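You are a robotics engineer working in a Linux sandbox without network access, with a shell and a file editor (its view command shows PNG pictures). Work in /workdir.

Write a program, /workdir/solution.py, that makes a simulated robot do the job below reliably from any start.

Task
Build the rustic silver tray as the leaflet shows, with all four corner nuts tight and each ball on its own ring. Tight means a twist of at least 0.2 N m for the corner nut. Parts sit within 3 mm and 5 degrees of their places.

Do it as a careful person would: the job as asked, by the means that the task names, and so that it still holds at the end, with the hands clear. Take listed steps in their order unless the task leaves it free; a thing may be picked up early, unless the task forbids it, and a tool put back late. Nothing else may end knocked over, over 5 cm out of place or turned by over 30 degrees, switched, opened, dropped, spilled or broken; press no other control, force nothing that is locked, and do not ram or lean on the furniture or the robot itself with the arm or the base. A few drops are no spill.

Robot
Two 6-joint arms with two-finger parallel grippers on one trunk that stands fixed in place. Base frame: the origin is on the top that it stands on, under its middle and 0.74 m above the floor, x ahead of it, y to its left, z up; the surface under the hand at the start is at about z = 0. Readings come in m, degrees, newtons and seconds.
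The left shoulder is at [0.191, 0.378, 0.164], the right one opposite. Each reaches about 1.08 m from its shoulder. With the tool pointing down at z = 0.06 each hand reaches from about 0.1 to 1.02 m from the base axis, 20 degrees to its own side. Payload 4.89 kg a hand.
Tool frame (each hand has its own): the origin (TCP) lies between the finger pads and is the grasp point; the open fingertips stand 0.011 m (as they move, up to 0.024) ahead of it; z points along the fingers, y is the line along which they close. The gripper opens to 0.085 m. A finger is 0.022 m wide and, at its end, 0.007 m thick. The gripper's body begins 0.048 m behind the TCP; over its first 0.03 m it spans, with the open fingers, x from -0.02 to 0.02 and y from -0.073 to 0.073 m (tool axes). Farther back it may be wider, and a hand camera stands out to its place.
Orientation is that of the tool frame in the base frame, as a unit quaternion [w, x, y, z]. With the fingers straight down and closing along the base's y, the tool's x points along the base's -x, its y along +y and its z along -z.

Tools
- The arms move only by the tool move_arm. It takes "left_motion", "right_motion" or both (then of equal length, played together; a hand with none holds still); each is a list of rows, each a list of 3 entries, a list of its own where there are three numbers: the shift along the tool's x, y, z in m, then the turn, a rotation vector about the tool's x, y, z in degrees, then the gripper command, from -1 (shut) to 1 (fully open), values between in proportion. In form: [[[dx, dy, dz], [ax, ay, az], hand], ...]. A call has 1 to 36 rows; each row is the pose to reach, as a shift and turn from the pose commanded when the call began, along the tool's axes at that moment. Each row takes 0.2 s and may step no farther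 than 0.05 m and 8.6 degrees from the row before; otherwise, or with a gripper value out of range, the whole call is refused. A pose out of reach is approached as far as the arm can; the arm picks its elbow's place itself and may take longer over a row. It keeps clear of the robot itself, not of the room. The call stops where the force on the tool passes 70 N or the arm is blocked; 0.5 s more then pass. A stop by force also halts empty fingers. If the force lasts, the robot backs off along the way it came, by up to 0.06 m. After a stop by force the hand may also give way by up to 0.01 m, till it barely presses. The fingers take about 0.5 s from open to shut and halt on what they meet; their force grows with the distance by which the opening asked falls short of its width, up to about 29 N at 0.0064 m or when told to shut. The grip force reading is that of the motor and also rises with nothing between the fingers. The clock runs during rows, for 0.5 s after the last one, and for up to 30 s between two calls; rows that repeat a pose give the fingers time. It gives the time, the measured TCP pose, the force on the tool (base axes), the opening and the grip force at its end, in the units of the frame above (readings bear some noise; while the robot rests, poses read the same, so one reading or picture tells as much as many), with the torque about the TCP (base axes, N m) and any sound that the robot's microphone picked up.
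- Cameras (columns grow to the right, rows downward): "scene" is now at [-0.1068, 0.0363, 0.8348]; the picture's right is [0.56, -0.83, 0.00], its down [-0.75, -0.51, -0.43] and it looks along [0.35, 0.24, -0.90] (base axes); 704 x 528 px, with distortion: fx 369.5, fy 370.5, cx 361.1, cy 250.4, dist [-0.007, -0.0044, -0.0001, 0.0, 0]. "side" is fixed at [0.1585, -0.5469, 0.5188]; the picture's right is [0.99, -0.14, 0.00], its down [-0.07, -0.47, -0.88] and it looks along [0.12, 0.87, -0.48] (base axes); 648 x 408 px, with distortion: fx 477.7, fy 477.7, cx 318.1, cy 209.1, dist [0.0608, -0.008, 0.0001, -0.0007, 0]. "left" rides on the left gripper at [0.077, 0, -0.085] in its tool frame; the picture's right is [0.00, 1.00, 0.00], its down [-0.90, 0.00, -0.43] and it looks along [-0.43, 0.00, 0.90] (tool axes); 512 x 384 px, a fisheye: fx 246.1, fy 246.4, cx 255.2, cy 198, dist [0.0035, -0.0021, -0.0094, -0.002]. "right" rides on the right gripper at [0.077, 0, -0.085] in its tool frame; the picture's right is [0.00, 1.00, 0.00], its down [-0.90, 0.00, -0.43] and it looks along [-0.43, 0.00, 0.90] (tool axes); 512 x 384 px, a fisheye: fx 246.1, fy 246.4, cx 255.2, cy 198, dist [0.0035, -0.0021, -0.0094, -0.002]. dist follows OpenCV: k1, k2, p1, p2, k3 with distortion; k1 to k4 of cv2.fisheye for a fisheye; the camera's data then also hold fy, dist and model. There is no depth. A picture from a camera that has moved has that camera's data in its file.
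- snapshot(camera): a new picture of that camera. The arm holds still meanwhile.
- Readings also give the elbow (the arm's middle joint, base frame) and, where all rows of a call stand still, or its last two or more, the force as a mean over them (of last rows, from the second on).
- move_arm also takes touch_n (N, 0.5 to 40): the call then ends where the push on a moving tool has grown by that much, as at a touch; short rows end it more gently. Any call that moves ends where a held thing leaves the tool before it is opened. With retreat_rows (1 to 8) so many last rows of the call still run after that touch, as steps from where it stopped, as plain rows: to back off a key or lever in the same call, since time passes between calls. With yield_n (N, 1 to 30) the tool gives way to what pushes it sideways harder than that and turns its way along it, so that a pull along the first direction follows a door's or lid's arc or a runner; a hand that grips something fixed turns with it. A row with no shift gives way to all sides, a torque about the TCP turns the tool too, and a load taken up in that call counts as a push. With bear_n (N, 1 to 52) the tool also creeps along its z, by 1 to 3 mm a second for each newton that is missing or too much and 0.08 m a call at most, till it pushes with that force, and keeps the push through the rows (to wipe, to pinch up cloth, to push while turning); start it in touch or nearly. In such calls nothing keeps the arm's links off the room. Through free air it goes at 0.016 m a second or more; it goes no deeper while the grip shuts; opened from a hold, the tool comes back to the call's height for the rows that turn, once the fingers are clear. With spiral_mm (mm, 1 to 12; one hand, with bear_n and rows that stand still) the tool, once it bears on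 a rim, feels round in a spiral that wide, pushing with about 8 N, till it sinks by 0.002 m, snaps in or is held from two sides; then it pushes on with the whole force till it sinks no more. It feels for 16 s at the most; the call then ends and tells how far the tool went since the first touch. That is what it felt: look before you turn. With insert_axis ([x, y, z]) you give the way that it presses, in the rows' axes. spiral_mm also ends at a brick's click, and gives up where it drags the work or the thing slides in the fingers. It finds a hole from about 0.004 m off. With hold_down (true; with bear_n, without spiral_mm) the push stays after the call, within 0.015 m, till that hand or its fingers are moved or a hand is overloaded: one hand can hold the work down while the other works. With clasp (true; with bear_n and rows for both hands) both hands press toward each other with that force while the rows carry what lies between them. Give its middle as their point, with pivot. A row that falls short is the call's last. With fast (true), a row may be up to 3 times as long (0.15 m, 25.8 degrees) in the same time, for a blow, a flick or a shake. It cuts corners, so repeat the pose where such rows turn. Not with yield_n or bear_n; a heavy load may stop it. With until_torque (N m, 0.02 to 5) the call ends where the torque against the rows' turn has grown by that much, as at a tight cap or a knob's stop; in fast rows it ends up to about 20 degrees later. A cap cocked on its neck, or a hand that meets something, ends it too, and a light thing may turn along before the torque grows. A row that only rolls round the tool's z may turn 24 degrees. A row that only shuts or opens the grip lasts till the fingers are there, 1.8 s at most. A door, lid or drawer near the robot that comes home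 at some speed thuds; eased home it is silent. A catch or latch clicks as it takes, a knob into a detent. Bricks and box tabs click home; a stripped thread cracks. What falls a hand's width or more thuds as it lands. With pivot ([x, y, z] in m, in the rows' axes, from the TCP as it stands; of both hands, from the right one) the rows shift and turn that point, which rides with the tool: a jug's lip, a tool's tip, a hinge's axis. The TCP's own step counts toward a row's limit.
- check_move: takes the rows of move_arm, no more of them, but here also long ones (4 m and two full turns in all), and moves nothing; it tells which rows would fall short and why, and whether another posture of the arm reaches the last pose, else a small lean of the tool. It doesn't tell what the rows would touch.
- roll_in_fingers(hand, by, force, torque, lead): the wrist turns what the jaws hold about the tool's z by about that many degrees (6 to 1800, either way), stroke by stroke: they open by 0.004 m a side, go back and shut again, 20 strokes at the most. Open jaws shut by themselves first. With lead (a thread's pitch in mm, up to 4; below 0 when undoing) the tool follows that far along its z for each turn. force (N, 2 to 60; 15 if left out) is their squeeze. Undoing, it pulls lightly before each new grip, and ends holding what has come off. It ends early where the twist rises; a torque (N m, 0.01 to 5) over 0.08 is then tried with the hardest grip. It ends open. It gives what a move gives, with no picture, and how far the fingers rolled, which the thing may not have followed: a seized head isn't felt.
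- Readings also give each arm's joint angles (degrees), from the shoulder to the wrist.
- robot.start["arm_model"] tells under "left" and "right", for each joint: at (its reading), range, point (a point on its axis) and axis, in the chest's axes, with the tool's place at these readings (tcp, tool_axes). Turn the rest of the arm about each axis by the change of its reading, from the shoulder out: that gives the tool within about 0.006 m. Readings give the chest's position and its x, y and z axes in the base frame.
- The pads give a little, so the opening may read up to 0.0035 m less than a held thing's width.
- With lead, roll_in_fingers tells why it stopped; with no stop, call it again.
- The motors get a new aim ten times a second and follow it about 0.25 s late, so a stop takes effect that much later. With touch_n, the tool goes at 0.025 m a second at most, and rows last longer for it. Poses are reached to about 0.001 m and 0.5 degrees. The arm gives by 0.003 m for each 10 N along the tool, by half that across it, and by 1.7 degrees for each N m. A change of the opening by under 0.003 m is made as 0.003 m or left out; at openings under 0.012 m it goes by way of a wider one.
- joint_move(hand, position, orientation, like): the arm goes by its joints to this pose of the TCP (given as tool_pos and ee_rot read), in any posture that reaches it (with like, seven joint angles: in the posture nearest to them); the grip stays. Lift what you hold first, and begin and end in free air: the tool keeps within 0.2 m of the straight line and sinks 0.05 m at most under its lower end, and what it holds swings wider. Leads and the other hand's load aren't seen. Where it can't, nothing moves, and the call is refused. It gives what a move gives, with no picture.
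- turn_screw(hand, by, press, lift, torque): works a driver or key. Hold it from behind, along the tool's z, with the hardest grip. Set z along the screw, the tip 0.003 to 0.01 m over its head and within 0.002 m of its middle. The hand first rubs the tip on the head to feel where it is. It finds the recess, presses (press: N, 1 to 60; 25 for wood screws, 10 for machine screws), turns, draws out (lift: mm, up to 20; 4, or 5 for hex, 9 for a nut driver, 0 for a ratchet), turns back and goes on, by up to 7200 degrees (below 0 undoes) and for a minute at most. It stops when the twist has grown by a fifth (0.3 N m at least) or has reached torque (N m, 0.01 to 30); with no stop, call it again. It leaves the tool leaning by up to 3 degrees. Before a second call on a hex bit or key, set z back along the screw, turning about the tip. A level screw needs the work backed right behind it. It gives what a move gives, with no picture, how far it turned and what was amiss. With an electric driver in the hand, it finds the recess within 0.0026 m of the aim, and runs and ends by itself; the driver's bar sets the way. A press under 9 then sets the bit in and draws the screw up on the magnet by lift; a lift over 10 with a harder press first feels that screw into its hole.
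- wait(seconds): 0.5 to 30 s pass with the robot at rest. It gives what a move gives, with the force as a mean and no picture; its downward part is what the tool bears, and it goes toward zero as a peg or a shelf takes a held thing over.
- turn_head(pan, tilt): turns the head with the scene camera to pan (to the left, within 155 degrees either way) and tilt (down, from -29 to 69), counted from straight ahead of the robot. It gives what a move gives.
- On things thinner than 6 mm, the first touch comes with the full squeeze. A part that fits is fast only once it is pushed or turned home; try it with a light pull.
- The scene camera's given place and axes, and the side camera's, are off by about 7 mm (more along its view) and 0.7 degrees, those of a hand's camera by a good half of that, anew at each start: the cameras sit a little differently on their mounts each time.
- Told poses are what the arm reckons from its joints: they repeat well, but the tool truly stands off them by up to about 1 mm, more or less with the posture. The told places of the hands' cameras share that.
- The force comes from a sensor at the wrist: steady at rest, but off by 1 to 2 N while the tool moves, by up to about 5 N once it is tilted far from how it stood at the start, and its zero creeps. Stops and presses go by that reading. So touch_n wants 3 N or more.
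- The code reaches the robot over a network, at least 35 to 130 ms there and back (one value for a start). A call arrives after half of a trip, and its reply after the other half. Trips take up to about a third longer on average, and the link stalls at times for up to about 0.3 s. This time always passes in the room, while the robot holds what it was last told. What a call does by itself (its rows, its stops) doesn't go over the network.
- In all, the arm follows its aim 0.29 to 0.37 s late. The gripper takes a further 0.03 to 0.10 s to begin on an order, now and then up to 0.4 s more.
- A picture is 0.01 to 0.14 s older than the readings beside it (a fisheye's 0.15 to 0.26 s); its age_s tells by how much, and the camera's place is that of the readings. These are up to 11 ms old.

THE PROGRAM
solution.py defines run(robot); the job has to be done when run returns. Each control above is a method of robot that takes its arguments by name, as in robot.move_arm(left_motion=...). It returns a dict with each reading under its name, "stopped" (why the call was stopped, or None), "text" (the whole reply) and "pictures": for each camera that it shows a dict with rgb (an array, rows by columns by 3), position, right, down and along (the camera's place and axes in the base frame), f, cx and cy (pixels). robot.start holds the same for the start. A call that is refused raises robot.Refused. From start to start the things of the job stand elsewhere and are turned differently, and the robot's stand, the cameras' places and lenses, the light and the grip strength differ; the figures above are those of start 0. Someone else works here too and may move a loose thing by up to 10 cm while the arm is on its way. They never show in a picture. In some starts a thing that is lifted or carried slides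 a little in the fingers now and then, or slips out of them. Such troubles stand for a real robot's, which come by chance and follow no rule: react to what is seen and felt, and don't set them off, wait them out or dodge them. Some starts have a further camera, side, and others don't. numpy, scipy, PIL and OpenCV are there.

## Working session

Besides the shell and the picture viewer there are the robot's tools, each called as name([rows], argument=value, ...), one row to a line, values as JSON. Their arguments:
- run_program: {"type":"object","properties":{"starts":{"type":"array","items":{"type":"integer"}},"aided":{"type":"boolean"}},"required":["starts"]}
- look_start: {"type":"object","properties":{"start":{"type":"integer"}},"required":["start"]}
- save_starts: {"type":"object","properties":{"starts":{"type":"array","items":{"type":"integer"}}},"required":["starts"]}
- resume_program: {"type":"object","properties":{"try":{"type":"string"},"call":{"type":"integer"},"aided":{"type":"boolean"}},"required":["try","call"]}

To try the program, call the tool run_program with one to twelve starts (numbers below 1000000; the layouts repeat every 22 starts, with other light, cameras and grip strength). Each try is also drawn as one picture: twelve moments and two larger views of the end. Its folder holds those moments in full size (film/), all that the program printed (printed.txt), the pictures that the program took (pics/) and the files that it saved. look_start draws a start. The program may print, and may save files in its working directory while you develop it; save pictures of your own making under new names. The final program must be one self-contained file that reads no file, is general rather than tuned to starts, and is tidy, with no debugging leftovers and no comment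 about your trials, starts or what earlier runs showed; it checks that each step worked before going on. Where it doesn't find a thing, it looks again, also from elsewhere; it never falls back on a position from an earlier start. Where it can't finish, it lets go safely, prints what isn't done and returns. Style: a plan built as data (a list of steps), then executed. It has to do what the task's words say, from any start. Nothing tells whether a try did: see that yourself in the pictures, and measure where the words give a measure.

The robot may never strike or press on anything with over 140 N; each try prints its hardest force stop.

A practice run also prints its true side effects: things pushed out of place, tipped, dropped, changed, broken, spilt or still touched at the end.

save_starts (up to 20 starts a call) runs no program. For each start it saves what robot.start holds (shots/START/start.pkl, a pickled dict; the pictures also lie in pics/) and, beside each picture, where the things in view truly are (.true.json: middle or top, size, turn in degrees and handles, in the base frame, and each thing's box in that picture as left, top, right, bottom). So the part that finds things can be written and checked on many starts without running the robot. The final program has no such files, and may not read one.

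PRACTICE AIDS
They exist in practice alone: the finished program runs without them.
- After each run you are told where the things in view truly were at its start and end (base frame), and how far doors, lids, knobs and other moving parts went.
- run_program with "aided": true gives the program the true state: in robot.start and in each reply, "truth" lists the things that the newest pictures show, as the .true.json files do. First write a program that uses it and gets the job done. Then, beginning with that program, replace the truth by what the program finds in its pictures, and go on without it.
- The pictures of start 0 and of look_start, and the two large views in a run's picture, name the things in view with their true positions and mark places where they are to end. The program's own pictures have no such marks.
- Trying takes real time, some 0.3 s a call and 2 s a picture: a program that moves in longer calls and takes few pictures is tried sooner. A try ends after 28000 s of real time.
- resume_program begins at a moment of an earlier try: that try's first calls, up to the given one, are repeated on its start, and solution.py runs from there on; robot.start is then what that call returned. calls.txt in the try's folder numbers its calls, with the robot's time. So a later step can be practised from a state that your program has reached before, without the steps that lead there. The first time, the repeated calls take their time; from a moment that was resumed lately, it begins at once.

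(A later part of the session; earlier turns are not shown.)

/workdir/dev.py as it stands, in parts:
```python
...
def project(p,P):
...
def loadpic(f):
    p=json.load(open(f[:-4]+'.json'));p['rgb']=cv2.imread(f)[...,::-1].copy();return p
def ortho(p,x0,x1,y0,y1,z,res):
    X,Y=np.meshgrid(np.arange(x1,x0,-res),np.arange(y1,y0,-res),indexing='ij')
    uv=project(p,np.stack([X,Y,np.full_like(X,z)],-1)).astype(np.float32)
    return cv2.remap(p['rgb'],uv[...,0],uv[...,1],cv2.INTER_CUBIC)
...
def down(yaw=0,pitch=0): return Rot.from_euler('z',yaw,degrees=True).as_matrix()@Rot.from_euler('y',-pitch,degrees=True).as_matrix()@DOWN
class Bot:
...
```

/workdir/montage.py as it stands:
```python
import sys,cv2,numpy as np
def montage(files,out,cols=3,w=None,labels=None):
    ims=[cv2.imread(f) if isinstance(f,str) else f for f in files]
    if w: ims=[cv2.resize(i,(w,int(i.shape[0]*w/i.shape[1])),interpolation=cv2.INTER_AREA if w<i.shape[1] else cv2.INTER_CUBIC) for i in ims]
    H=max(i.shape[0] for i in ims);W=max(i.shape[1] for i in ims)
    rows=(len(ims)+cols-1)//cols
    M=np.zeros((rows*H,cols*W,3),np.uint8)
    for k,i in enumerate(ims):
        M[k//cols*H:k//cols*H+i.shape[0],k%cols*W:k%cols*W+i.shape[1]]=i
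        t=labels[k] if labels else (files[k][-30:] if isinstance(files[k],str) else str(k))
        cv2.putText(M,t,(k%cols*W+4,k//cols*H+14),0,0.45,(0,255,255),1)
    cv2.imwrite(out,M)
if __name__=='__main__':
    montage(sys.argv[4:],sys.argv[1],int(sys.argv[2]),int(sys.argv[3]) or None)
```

View /workdir/v/m1.png

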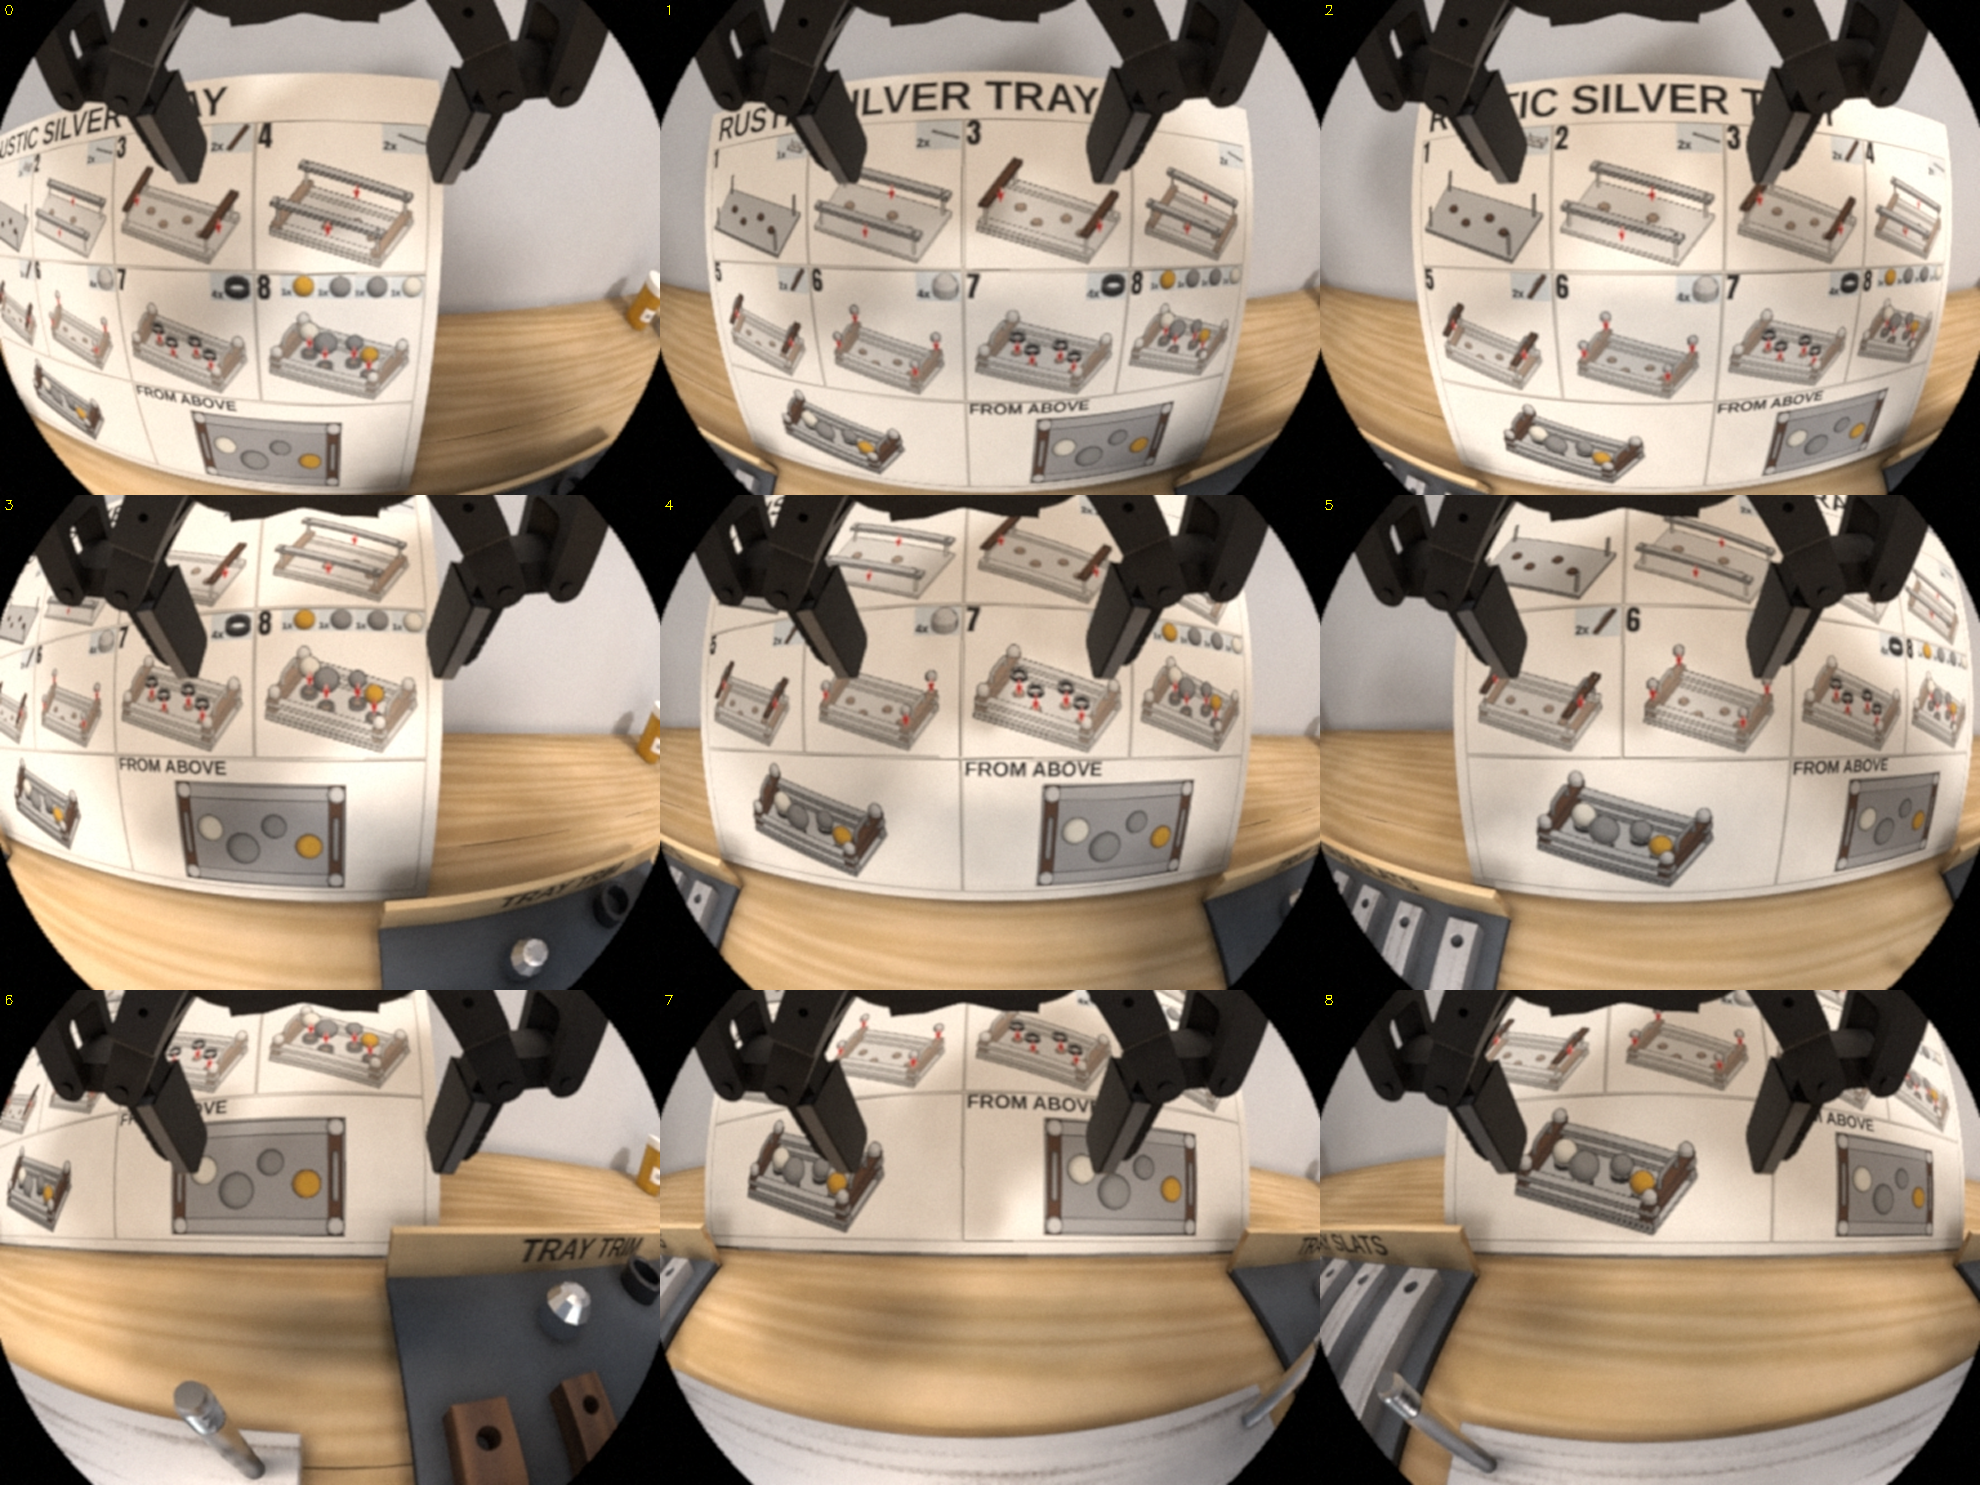

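View /workdir/v/m2.png

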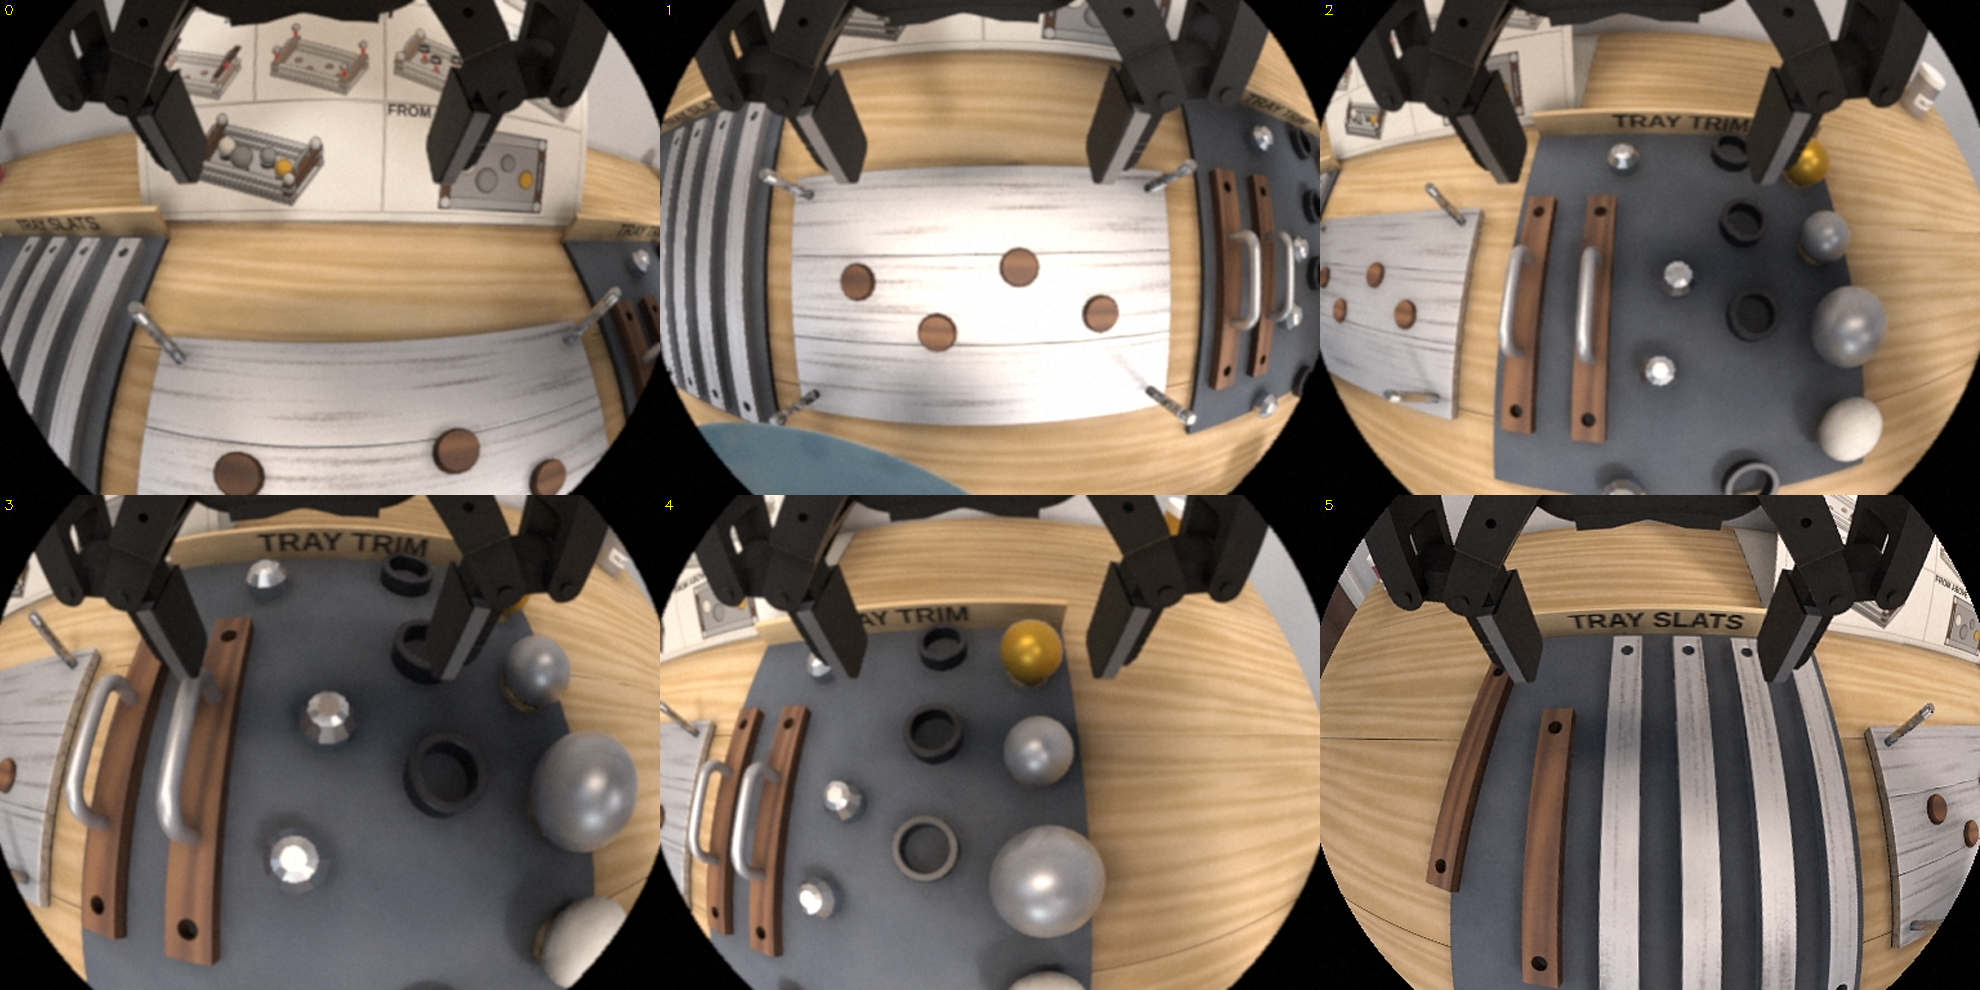

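```bash
cd /workdir; python3 - <<'E'
from dev import *
from montage import montage
import glob,json
D='runs/002_start0/pics/'
p=loadpic(D+'027_right.png')
a=ortho(p,0.18,0.42,0.16,0.50,0.012,0.0004)
p=loadpic(D+'020_right.png')
# leaflet plane
o=np.array([0.492,0.54,0.0]);u=np.array([0,-1.,0]);v=np.array([0.16,0,0.26]);v/=np.linalg.norm(v)
def leaf(p,u0,u1,v0,v1,res):
    V,U=np.meshgrid(np.arange(v1,v0,-res),np.arange(u0,u1,res),indexing='ij')
    uv=project(p,o+U[...,None]*u+V[...,None]*v).astype(np.float32)
    return cv2.remap(p['rgb'],uv[...,0],uv[...,1],cv2.INTER_CUBIC)
b=leaf(loadpic(D+'011_right.png'),0.2,0.44,0,0.17,0.00028)
c=leaf(loadpic(D+'020_right.png'),0.0,0.24,0,0.17,0.00028)
d=leaf(loadpic(D+'004_right.png'),0.2,0.44,0.08,0.25,0.00028)
montage([x[...,::-1] for x in (a,b,c,d)],'v/m1.png',2)
for s in range(20):
    T={}
    for f in glob.glob(f'/workdir/shots/{s}/pics/*.true.json'):
        for t in json.load(open(f))['things']:
            T[(t['name'],tuple(t['centre']))]=t
    A=any(k[0]=='long slat' and k[1][1]>0.5 for k in T)
    off=np.array([0,0,0]) if A else np.array([0.05,-0.55,0])
    print(s,'A' if A else 'B',end=' ')
    nom=[(0.318,0.53),(0.318,0.576),(0.318,0.622),(0.318,0.668),(0.303,0.714),(0.303,0.76),(0.303,0.132),(0.303,0.082),(0.226,-0.029),(0.299,-0.029),(0.372,-0.029),(0.445,-0.029),(0.208,-0.093),(0.281,-0.093),(0.354,-0.093)]
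    for k,t in sorted(T.items()):
        c=np.array(t['centre'])-off
        if min(np.hypot(*(c[:2]-n)) for n in np.array(nom))>0.002: print(t['name'],t['centre'],t['yaw'],t['tilt'],end='; ')
    print()
E
```

```text
0 A ball ring [0.177, -0.024, 0.016] 119.0 0; plank floor [0.296, 0.332, 0.035] -89.0 0; short slat [0.353, 0.778, 0.014] 174.0 0; 
1 A plank floor [0.322, 0.319, 0.035] -8.0 0; short slat [0.277, 0.775, 0.014] -173.0 0; 
2 B plank floor [0.272, -0.201, 0.035] 15.0 0; 
3 B plank floor [0.308, -0.23, 0.035] -159.0 0; short slat [0.348, 0.247, 0.012] 161.0 9; 
4 A plank floor [0.241, 0.323, 0.035] 82.0 0; white plastered ball [0.179, -0.104, 0.031] -92.0 0; 
5 B ball ring [0.225, -0.575, 0.016] 12.0 0; plank floor [0.318, -0.209, 0.035] -4.0 0; 
6 A ball ring [0.179, -0.023, 0.016] 91.0 0; plank floor [0.281, 0.35, 0.035] -17.0 0; short slat [0.26, 0.78, 0.014] -21.0 0; tray handle [0.378, 0.093, 0.03] -1.0 0; 
7 A ball ring [0.185, 0.039, 0.016] 92.0 0; ball ring [0.2, -0.028, 0.016] 105.0 0; ball ring [0.322, -0.029, 0.016] -90.0 0; ball ring [0.395, -0.029, 0.016] -90.0 0; large silver ball [0.231, -0.093, 0.039] -90.0 0; long slat [0.268, 0.53, 0.014] 0.0 0; long slat [0.268, 0.576, 0.014] 0.0 0; long slat [0.268, 0.622, 0.014] 0.0 0; long slat [0.268, 0.668, 0.014] 0.0 0; plank floor [0.247, 0.333, 0.035] -91.0 0; short slat [0.253, 0.714, 0.014] 0.0 0; short slat [0.315, 0.779, 0.014] 17.0 0; small silver ball [0.304, -0.093, 0.029] -90.0 0; tray handle [0.253, 0.082, 0.03] 0.0 0; tray handle [0.253, 0.132, 0.03] 0.0 0; white plastered ball [0.158, -0.093, 0.033] -90.0 0; 
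8 B ball ring [0.227, -0.559, 0.016] -90.0 0; ball ring [0.489, -0.472, 0.016] 83.0 0; long slat [0.365, 0.114, 0.014] 1.0 0; long slat [0.366, 0.068, 0.014] 1.0 0; long slat [0.367, 0.022, 0.014] 1.0 0; long slat [0.368, -0.024, 0.014] 1.0 0; plank floor [0.311, -0.226, 0.035] -163.0 0; short slat [0.349, 0.16, 0.014] 1.0 0; short slat [0.349, 0.206, 0.014] 1.0 0; 
9 A plank floor [0.306, 0.329, 0.035] -83.0 0; 
10 B plank floor [0.293, -0.224, 0.035] -17.0 0; short slat [0.267, 0.243, 0.01] 0.0 28; white plastered ball [0.229, -0.661, 0.031] 56.0 0; 
11 B ball ring [0.336, -0.57, 0.016] -118.0 0; plank floor [0.294, -0.221, 0.035] 102.0 0; 
12 A plank floor [0.29, 0.33, 0.035] -24.0 0; 
13 A plank floor [0.289, 0.333, 0.035] -83.0 0; 
14 A ball ring [0.173, -0.019, 0.016] -47.0 0; ball ring [0.25, -0.033, 0.016] -89.0 0; ball ring [0.442, -0.002, 0.016] -122.0 0; long slat [0.307, 0.662, 0.014] 3.0 0; long slat [0.309, 0.616, 0.014] 3.0 0; long slat [0.312, 0.57, 0.014] 3.0 0; long slat [0.315, 0.524, 0.014] 3.0 0; plank floor [0.309, 0.328, 0.035] -90.0 0; short slat [0.286, 0.753, 0.014] 3.0 0; short slat [0.289, 0.707, 0.014] 3.0 0; 
15 B ball ring [0.276, -0.679, 0.016] -90.0 0; ball ring [0.349, -0.679, 0.016] -90.0 0; ball ring [0.422, -0.679, 0.016] -90.0 0; ball ring [0.495, -0.679, 0.016] -90.0 0; large silver ball [0.331, -0.743, 0.039] -90.0 0; long slat [0.368, -0.12, 0.014] 0.0 0; long slat [0.368, -0.074, 0.014] 0.0 0; long slat [0.368, -0.028, 0.014] 0.0 0; long slat [0.368, 0.018, 0.014] 0.0 0; plank floor [0.304, -0.3, 0.035] 169.0 0; short slat [0.353, 0.064, 0.014] 0.0 0; short slat [0.353, 0.11, 0.014] 0.0 0; small silver ball [0.404, -0.743, 0.029] -90.0 0; tray handle [0.352, -0.481, 0.028] 165.0 10; tray handle [0.353, -0.568, 0.03] 0.0 0; white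 plastered ball [0.258, -0.743, 0.033] -90.0 0; 
16 A plank floor [0.299, 0.356, 0.035] 10.0 0; short slat [0.298, 0.787, 0.014] -166.0 14; small silver ball [0.365, -0.125, 0.028] -115.0 0; 
17 A ball ring [0.434, -0.006, 0.016] 165.0 0; plank floor [0.312, 0.328, 0.035] -92.0 0; short slat [0.356, 0.801, 0.012] 150.0 7; 
18 A plank floor [0.295, 0.359, 0.035] -12.0 0; white plastered ball [0.175, -0.098, 0.031] -78.0 0; 
19 A plank floor [0.293, 0.35, 0.035] 165.0 0; short slat [0.346, 0.77, 0.014] -2.0 0; small silver ball [0.368, -0.12, 0.028] 6.0 0; 
```

View /workdir/v/m1.png

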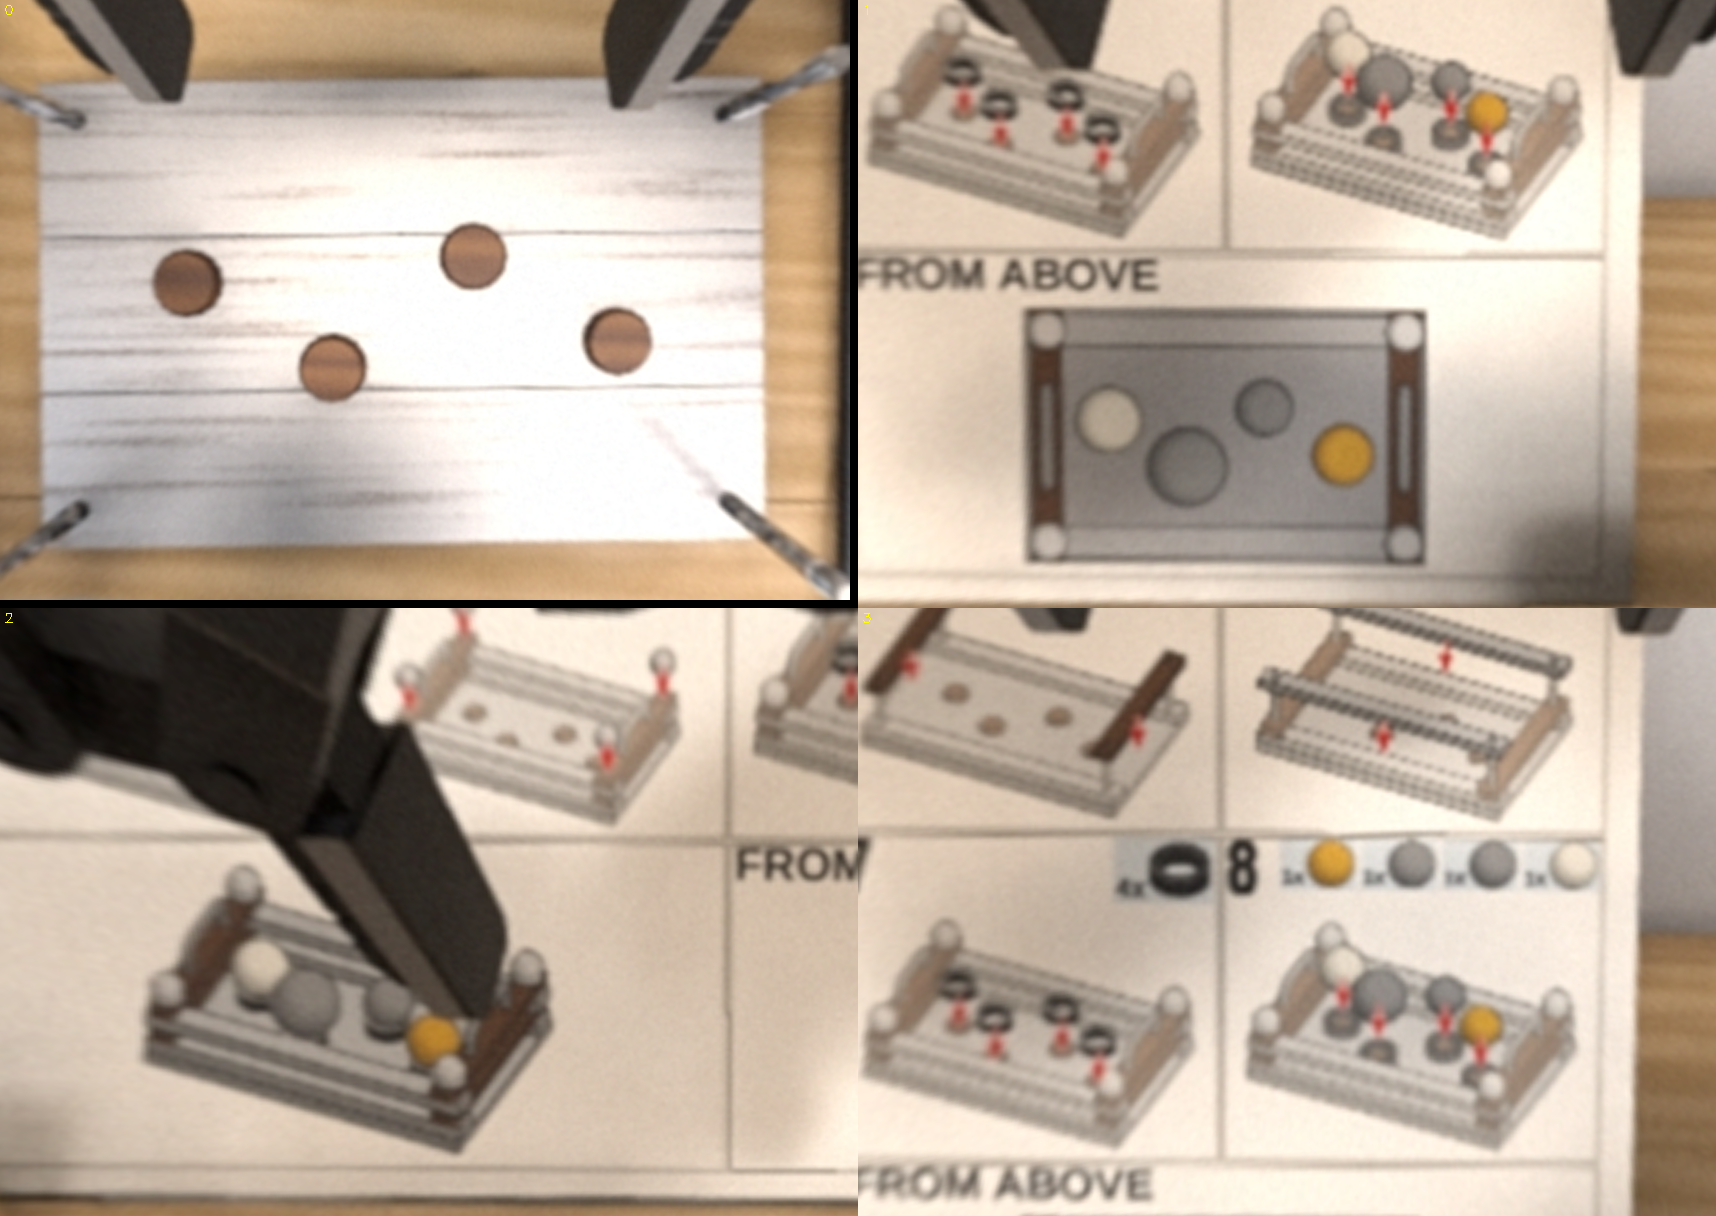

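```bash
cd /workdir; cat >> dev.py <<'E'
BASE={'left':np.array([0.06,0.42]),'right':np.array([0.06,-0.42])}
def wrap(a): return (a+180)%360-180
def yawof(R): return np.degrees(np.arctan2(-R[0,1],R[1,1]))
def heading(h,p):
    d=np.array(p[:2])-BASE[h];r=np.hypot(*d)
    return np.degrees(np.arctan2(d[1],d[0])+(1 if h=='left' else -1)*np.arcsin(min(1,0.127/r)))
def arc(b,h,p,yaw,pitch=0,g=None):
    p0,R0=b.pose(h);p=np.array(p,float)
    if g is not None:b.g[h]=g
    pit0=np.degrees(np.arcsin(R0[2,0]))*-1
    def st(p,yaw,pit):
        d=p[:2]-BASE[h];return np.array([np.arctan2(d[1],d[0]),np.hypot(*d),p[2],wrap(yaw-heading(h,p)),pit])
    a,c=st(p0,yawof(R0),pit0),st(p,yaw,pitch)
    def pose(s):
        q=np.r_[BASE[h]+s[1]*np.array([np.cos(s[0]),np.sin(s[0])]),s[2]]
        return q,down(s[3]+heading(h,q),s[4])
    for n in range(1,200):
        P=[(p0,R0)]+[pose(a+(c-a)*k/n) for k in range(1,n+1)]
        if all(np.linalg.norm(x[0]-y[0])<0.047 and Rot.from_matrix(x[1].T@y[1]).magnitude()<np.radians(8.2) for x,y in zip(P,P[1:])):break
    for i in range(0,n,20):
        q,R=P[i]
        rows=[[list(R.T@(x-q)),list(Rot.from_matrix(R.T@X).as_rotvec(degrees=True)),b.g[h]] for x,X in P[i+1:i+21]]
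        b.last=b.r.move_arm(**{h+'_motion':rows})
        if b.last['stopped']:print('STOP',b.last['stopped'])
    return b.last
def brief(r,h): return f"{r['clock']} {r[h+'_tool_pos']} {r[h+'_ee_rot']} F{r[h+'_wrist_force']} M{r[h+'_moment']} gap {r[h+'_finger_gap']} {r[h+'_gripper_force']} stop {r['stopped']}"
E
cat > solution.py <<'E'
import sys,time; sys.path.insert(0,'/workdir')
from dev import *
def run(robot):
    b=Bot(robot)
    h='left'
    arc(b,'right',[0.35,-0.5,0.3],0)
    r=arc(b,h,[0.36,0.33,0.15],0); print(brief(r,h))
    for i in range(3):
        r=robot.wait(seconds=0.5); print(brief(r,h))
    b.last=r
    for d in (0.0003,0.0003,0.001,-0.0005):
        r=robot.move_arm(left_motion=[[[d,0,0],[0,0,0],1]]); print(brief(r,h))
    for d in (0.1,0.1,0.3,-0.5):
        r=robot.move_arm(left_motion=[[[0,0,0],[0,0,d],1]]); print(brief(r,h))
    b.last=r
    p0,R0=b.pose(h)
    for z in (0.035,0.09):
      for yaw in (0,60,90,160,-90):
        rows=[]
        for rr in np.arange(0.26,0.13,-0.01):
            p=np.array([0.06+rr*np.cos(-0.3),0.42+rr*np.sin(-0.3),z])
            rows.append([list(R0.T@(p-p0)),list(Rot.from_matrix(R0.T@down(yaw)).as_rotvec(degrees=True)),0])
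        c=robot.check_move(left_motion=rows); print(z,yaw,c['text'][:420].replace('\n',' | '))
    print({k:v for k,v in c.items() if k!='text'})
    for yaw,p,pit in [(0,(0.33,0.33,0.16),-10),(90,(0.30,0.33,0.16),-10),(-90,(0.30,0.33,0.16),-10),(170,(0.30,0.33,0.16),-10),(0,(0.33,0.33,0.26),0),(0,(0.36,0.23,0.10),0),(90,(0.36,0.23,0.10),0),(90,(0.38,0.48,0.10),0),(0,(0.38,0.44,0.10),0),(0,(0.32,0.30,0.08),0),
        (0,(0.30,0.64,0.15),-10),(0,(0.30,0.74,0.08),0),(0,(0.45,0.60,0.08),0),(90,(0.33,0.70,0.12),0),(0,(0.33,0.2,0.2),0),
        (0,(0.33,0.03,0.15),0),(0,(0.33,0.03,0.07),0),(0,(0.27,0.0,0.075),0),(90,(0.28,0.03,0.08),0),(-90,(0.30,0.08,0.09),0),(-90,(0.30,0.0,0.07),20),(0,(0.42,-0.06,0.10),0)]:
        r=arc(b,h,p,yaw,pit); b.last=robot.wait(seconds=0.5); robot.snapshot(camera=h)
    print(brief(b.last,h))
E
```

```text
(no output)
```

run_program(starts=[0])

```text
start 0: the program ran to its end; ended at 107 s after 93 calls; force stops 0; side effects: none; picture: runs/003_start0/film.png
truly, at the start (base frame, m): plank floor middle [0.296, 0.332, 0.035], turned -89.0 degrees; long slat middle [0.318, 0.53, 0.014], turned 0.0 degrees; long slat middle [0.318, 0.576, 0.014], turned 0.0 degrees; long slat middle [0.318, 0.622, 0.014], turned 0.0 degrees; long slat middle [0.318, 0.668, 0.014], turned 0.0 degrees; short slat middle [0.303, 0.714, 0.014], turned 0.0 degrees; short slat middle [0.353, 0.778, 0.014], turned 174.0 degrees; tray handle middle [0.303, 0.132, 0.03], turned 0.0 degrees; tray handle middle [0.303, 0.082, 0.03], turned 0.0 degrees; ball ring middle [0.177, -0.024, 0.016], turned 119.0 degrees; white plastered ball middle [0.208, -0.093, 0.033], turned -90.0 degrees; ball ring middle [0.299, -0.029, 0.016], turned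 -90.0 degrees; large silver ball middle [0.281, -0.093, 0.039], turned -90.0 degrees; ball ring middle [0.372, -0.029, 0.016], turned -90.0 degrees; small silver ball middle [0.354, -0.093, 0.029], turned -90.0 degrees; ball ring middle [0.445, -0.029, 0.016], turned -90.0 degrees
truly, at the end (base frame, m): plank floor middle [0.296, 0.332, 0.035], turned -89.0 degrees; long slat middle [0.318, 0.53, 0.014], turned 0.0 degrees; long slat middle [0.318, 0.576, 0.014], turned 0.0 degrees; long slat middle [0.318, 0.622, 0.014], turned 0.0 degrees; long slat middle [0.318, 0.668, 0.014], turned 0.0 degrees; short slat middle [0.303, 0.714, 0.014], turned 0.0 degrees; short slat middle [0.353, 0.778, 0.014], turned 174.0 degrees; tray handle middle [0.303, 0.132, 0.03], turned 0.0 degrees; tray handle middle [0.303, 0.082, 0.03], turned 0.0 degrees; ball ring middle [0.177, -0.024, 0.016], turned 119.0 degrees; white plastered ball middle [0.208, -0.093, 0.033], turned -90.0 degrees; ball ring middle [0.299, -0.029, 0.016], turned -90.0 degrees; large silver ball middle [0.281, -0.093, 0.039], turned -90.0 degrees; ball ring middle [0.372, -0.029, 0.016], turned -90.0 degrees; small silver ball middle [0.354, -0.093, 0.029], turned -90.0 degrees; ball ring middle [0.445, -0.029, 0.016], turned -90.0 degrees
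.013 m and 0.0 degrees; no clear posture reaches the last pose from here; it does with the tool turned by [0.0, 30.0, 0.0] degrees about the base axes)
0.035 160 left hand would fall short: row 4, 5, 6, 7, 8, 9, 10, 11, 12, 13 (row 4: the arm would meet the robot's body; short by 0.013 m and 0.0 degrees; no clear posture reaches the last pose from here; it does with the tool turned by [14.0, 6.0, 0.0] degrees about the base axes)
0.035 -90 left hand would fall short: row 4, 5, 6, 7, 8, 9, 10, 11, 12, 13 (row 4: the arm would meet the robot's body; short by 0.013 m and 0.0 degrees; no clear posture reaches the last pose from here; it does with the tool turned by [0.0, 30.0, 0.0] degrees about the base axes)
0.09 0 left hand would fall short: row 6, 7, 8, 9, 10, 11, 12, 13 (row 6: the arm would meet the robot's body; short by 0.009 m and 0.0 degrees; no clear posture reaches the last pose from here; it does with the tool turned by [0.0, 30.0, 0.0] degrees about the base axes)
0.09 60 left hand would fall short: row 7, 8, 9, 10, 11, 12, 13 (row 7: the arm would meet the robot's body; short by 0.005 m and 0.0 degrees; no clear posture reaches the last pose from here; it does with the tool turned by [15.0, 26.0, 0.0] degrees about the base axes)
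0.09 90 left hand would fall short: row 7, 8, 9, 10, 11, 12, 13 (row 7: the arm would meet the robot's body; short by 0.008 m and 0.0 degrees; no clear posture reaches the last pose from here; it does with the tool turned by [21.0, 21.0, 0.0] degrees about the base axes)
0.09 160 left hand would fall short: row 8, 9, 10, 11, 12, 13 (row 8: the arm would meet the robot's body; short by 0.004 m and 0.0 degrees; no clear posture reaches the last pose from here; it does with the tool turned by [10.0, 28.0, 0.0] degrees about the base axes)
0.09 -90 left hand would fall short: row 7, 8, 9, 10, 11, 12, 13 (row 7: the arm would meet the robot's body; short by 0.008 m and 0.0 degrees; no clear posture reaches the last pose from here; it does with the tool turned by [21.0, 21.0, 0.0] degrees about the base axes)
{'stopped': None, 'left hand would fall short': "row 7, 8, 9, 10, 11, 12, 13 (row 7: the arm would meet the robot's body; short by 0.008 m and 0.0 degrees; no clear posture reaches the last pose from here; it does with the tool turned by [21.0, 21.0, 0.0] degrees about the base axes)", 'pictures': {}}
106.7 [0.4195, -0.0603, 0.1] [0.003, 0.001, 1.0, 0.0] F[-1.0, 1.2, -0.1] M[-0.15, -0.14, -0.02] gap 0.0853 0.0 stop None
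```

```bash
cd /workdir; ls runs; cat runs/003*/printed.txt
```

```text
002_start0
003_start0
8.4 [0.3597, 0.3299, 0.1503] [0.002, 0.002, 1.0, 0.003] F[0.3, 1.5, 0.0] M[-0.19, 0.06, -0.01] gap 0.0853 0.0 stop None
9.5 [0.3594, 0.33, 0.1506] [0.002, 0.002, 1.0, 0.002] F[0.7, 1.4, 0.1] M[-0.16, 0.1, -0.01] gap 0.0853 0.0 stop None
10.6 [0.3594, 0.33, 0.1506] [0.002, 0.002, 1.0, 0.002] F[0.7, 1.4, 0.2] M[-0.16, 0.11, -0.01] gap 0.0853 0.0 stop None
11.6 [0.3594, 0.33, 0.1506] [0.002, 0.002, 1.0, 0.002] F[0.7, 1.5, 0.1] M[-0.17, 0.1, -0.01] gap 0.0853 0.0 stop None
12.5 [0.3594, 0.33, 0.1506] [0.002, 0.002, 1.0, 0.002] F[0.7, 1.3, 0.0] M[-0.16, 0.11, -0.01] gap 0.0853 0.0 stop None
13.4 [0.3594, 0.33, 0.1506] [0.002, 0.002, 1.0, 0.002] F[0.7, 1.4, 0.0] M[-0.15, 0.1, -0.02] gap 0.0853 0.0 stop None
14.3 [0.358, 0.3303, 0.1504] [0.002, 0.003, 1.0, 0.002] F[0.8, 0.6, 0.1] M[-0.03, 0.11, -0.02] gap 0.0853 0.1 stop None
15.2 [0.358, 0.3303, 0.1504] [0.002, 0.003, 1.0, 0.002] F[0.9, 0.6, 0.0] M[-0.03, 0.14, -0.02] gap 0.0853 0.1 stop None
16.1 [0.358, 0.3303, 0.1504] [0.002, 0.003, 1.0, 0.002] F[0.9, 0.6, 0.0] M[-0.04, 0.13, -0.01] gap 0.0853 0.1 stop None
17.0 [0.358, 0.3303, 0.1504] [0.002, 0.003, 1.0, 0.002] F[1.0, 0.7, 0.0] M[-0.04, 0.13, -0.01] gap 0.0853 0.1 stop None
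17.9 [0.358, 0.3303, 0.1504] [0.002, 0.003, 1.0, 0.002] F[0.9, 0.7, -0.2] M[-0.06, 0.12, -0.01] gap 0.0853 0.0 stop None
18.8 [0.358, 0.3303, 0.1504] [0.002, 0.003, 1.0, 0.002] F[0.7, 0.6, 0.0] M[-0.04, 0.1, -0.01] gap 0.0853 0.1 stop None
0.035 0 left hand would fall short: row 4, 5, 6, 7, 8, 9, 10, 11, 12, 13 (row 4: the arm would meet the robot's body; short by 0.013 m and 0.0 degrees; no clear posture reaches the last pose from here; it does with the tool turned by [0.0, 30.0, 0.0] degrees about the base axes)
0.035 60 left hand would fall short: row 4, 5, 6, 7, 8, 9, 10, 11, 12, 13 (row 4: the arm would meet the robot's body; short by 0.013 m and 0.0 degrees; no clear posture reaches the last pose from here)
0.035 90 left hand would fall short: row 4, 5, 6, 7, 8, 9, 10, 11, 12, 13 (row 4: the arm would meet the robot's body; short by 0.013 m and 0.0 degrees; no clear posture reaches the last pose from here; it does with the tool turned by [0.0, 30.0, 0.0] degrees about the base axes)
0.035 160 left hand would fall short: row 4, 5, 6, 7, 8, 9, 10, 11, 12, 13 (row 4: the arm would meet the robot's body; short by 0.013 m and 0.0 degrees; no clear posture reaches the last pose from here; it does with the tool turned by [14.0, 6.0, 0.0] degrees about the base axes)
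0.035 -90 left hand would fall short: row 4, 5, 6, 7, 8, 9, 10, 11, 12, 13 (row 4: the arm would meet the robot's body; short by 0.013 m and 0.0 degrees; no clear posture reaches the last pose from here; it does with the tool turned by [0.0, 30.0, 0.0] degrees about the base axes)
0.09 0 left hand would fall short: row 6, 7, 8, 9, 10, 11, 12, 13 (row 6: the arm would meet the robot's body; short by 0.009 m and 0.0 degrees; no clear posture reaches the last pose from here; it does with the tool turned by [0.0, 30.0, 0.0] degrees about the base axes)
0.09 60 left hand would fall short: row 7, 8, 9, 10, 11, 12, 13 (row 7: the arm would meet the robot's body; short by 0.005 m and 0.0 degrees; no clear posture reaches the last pose from here; it does with the tool turned by [15.0, 26.0, 0.0] degrees about the base axes)
0.09 90 left hand would fall short: row 7, 8, 9, 10, 11, 12, 13 (row 7: the arm would meet the robot's body; short by 0.008 m and 0.0 degrees; no clear posture reaches the last pose from here; it does with the tool turned by [21.0, 21.0, 0.0] degrees about the base axes)
0.09 160 left hand would fall short: row 8, 9, 10, 11, 12, 13 (row 8: the arm would meet the robot's body; short by 0.004 m and 0.0 degrees; no clear posture reaches the last pose from here; it does with the tool turned by [10.0, 28.0, 0.0] degrees about the base axes)
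0.09 -90 left hand would fall short: row 7, 8, 9, 10, 11, 12, 13 (row 7: the arm would meet the robot's body; short by 0.008 m and 0.0 degrees; no clear posture reaches the last pose from here; it does with the tool turned by [21.0, 21.0, 0.0] degrees about the base axes)
{'stopped': None, 'left hand would fall short': "row 7, 8, 9, 10, 11, 12, 13 (row 7: the arm would meet the robot's body; short by 0.008 m and 0.0 degrees; no clear posture reaches the last pose from here; it does with the tool turned by [21.0, 21.0, 0.0] degrees about the base axes)", 'pictures': {}}
106.7 [0.4195, -0.0603, 0.1] [0.003, 0.001, 1.0, 0.0] F[-1.0, 1.2, -0.1] M[-0.15, -0.14, -0.02] gap 0.0853 0.0 stop None
```

```bash
cd /workdir; python3 - <<'E'
from dev import *
from montage import montage
import glob
fs=sorted(glob.glob('runs/003_start0/pics/*_left.png'))[1:]
print(fs)
montage([cv2.imread(f)[::-1,::-1] for f in fs[:12]],'v/m1.png',4,500)
montage([cv2.imread(f)[::-1,::-1] for f in fs[12:]],'v/m2.png',4,500)
E
```

```text
['runs/003_start0/pics/029_left.png', 'runs/003_start0/pics/033_left.png', 'runs/003_start0/pics/038_left.png', 'runs/003_start0/pics/043_left.png', 'runs/003_start0/pics/048_left.png', 'runs/003_start0/pics/051_left.png', 'runs/003_start0/pics/055_left.png', 'runs/003_start0/pics/058_left.png', 'runs/003_start0/pics/062_left.png', 'runs/003_start0/pics/065_left.png', 'runs/003_start0/pics/069_left.png', 'runs/003_start0/pics/072_left.png', 'runs/003_start0/pics/076_left.png', 'runs/003_start0/pics/080_left.png', 'runs/003_start0/pics/083_left.png', 'runs/003_start0/pics/087_left.png', 'runs/003_start0/pics/090_left.png', 'runs/003_start0/pics/094_left.png', 'runs/003_start0/pics/097_left.png', 'runs/003_start0/pics/102_left.png', 'runs/003_start0/pics/105_left.png', 'runs/003_start0/pics/109_left.png']
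```

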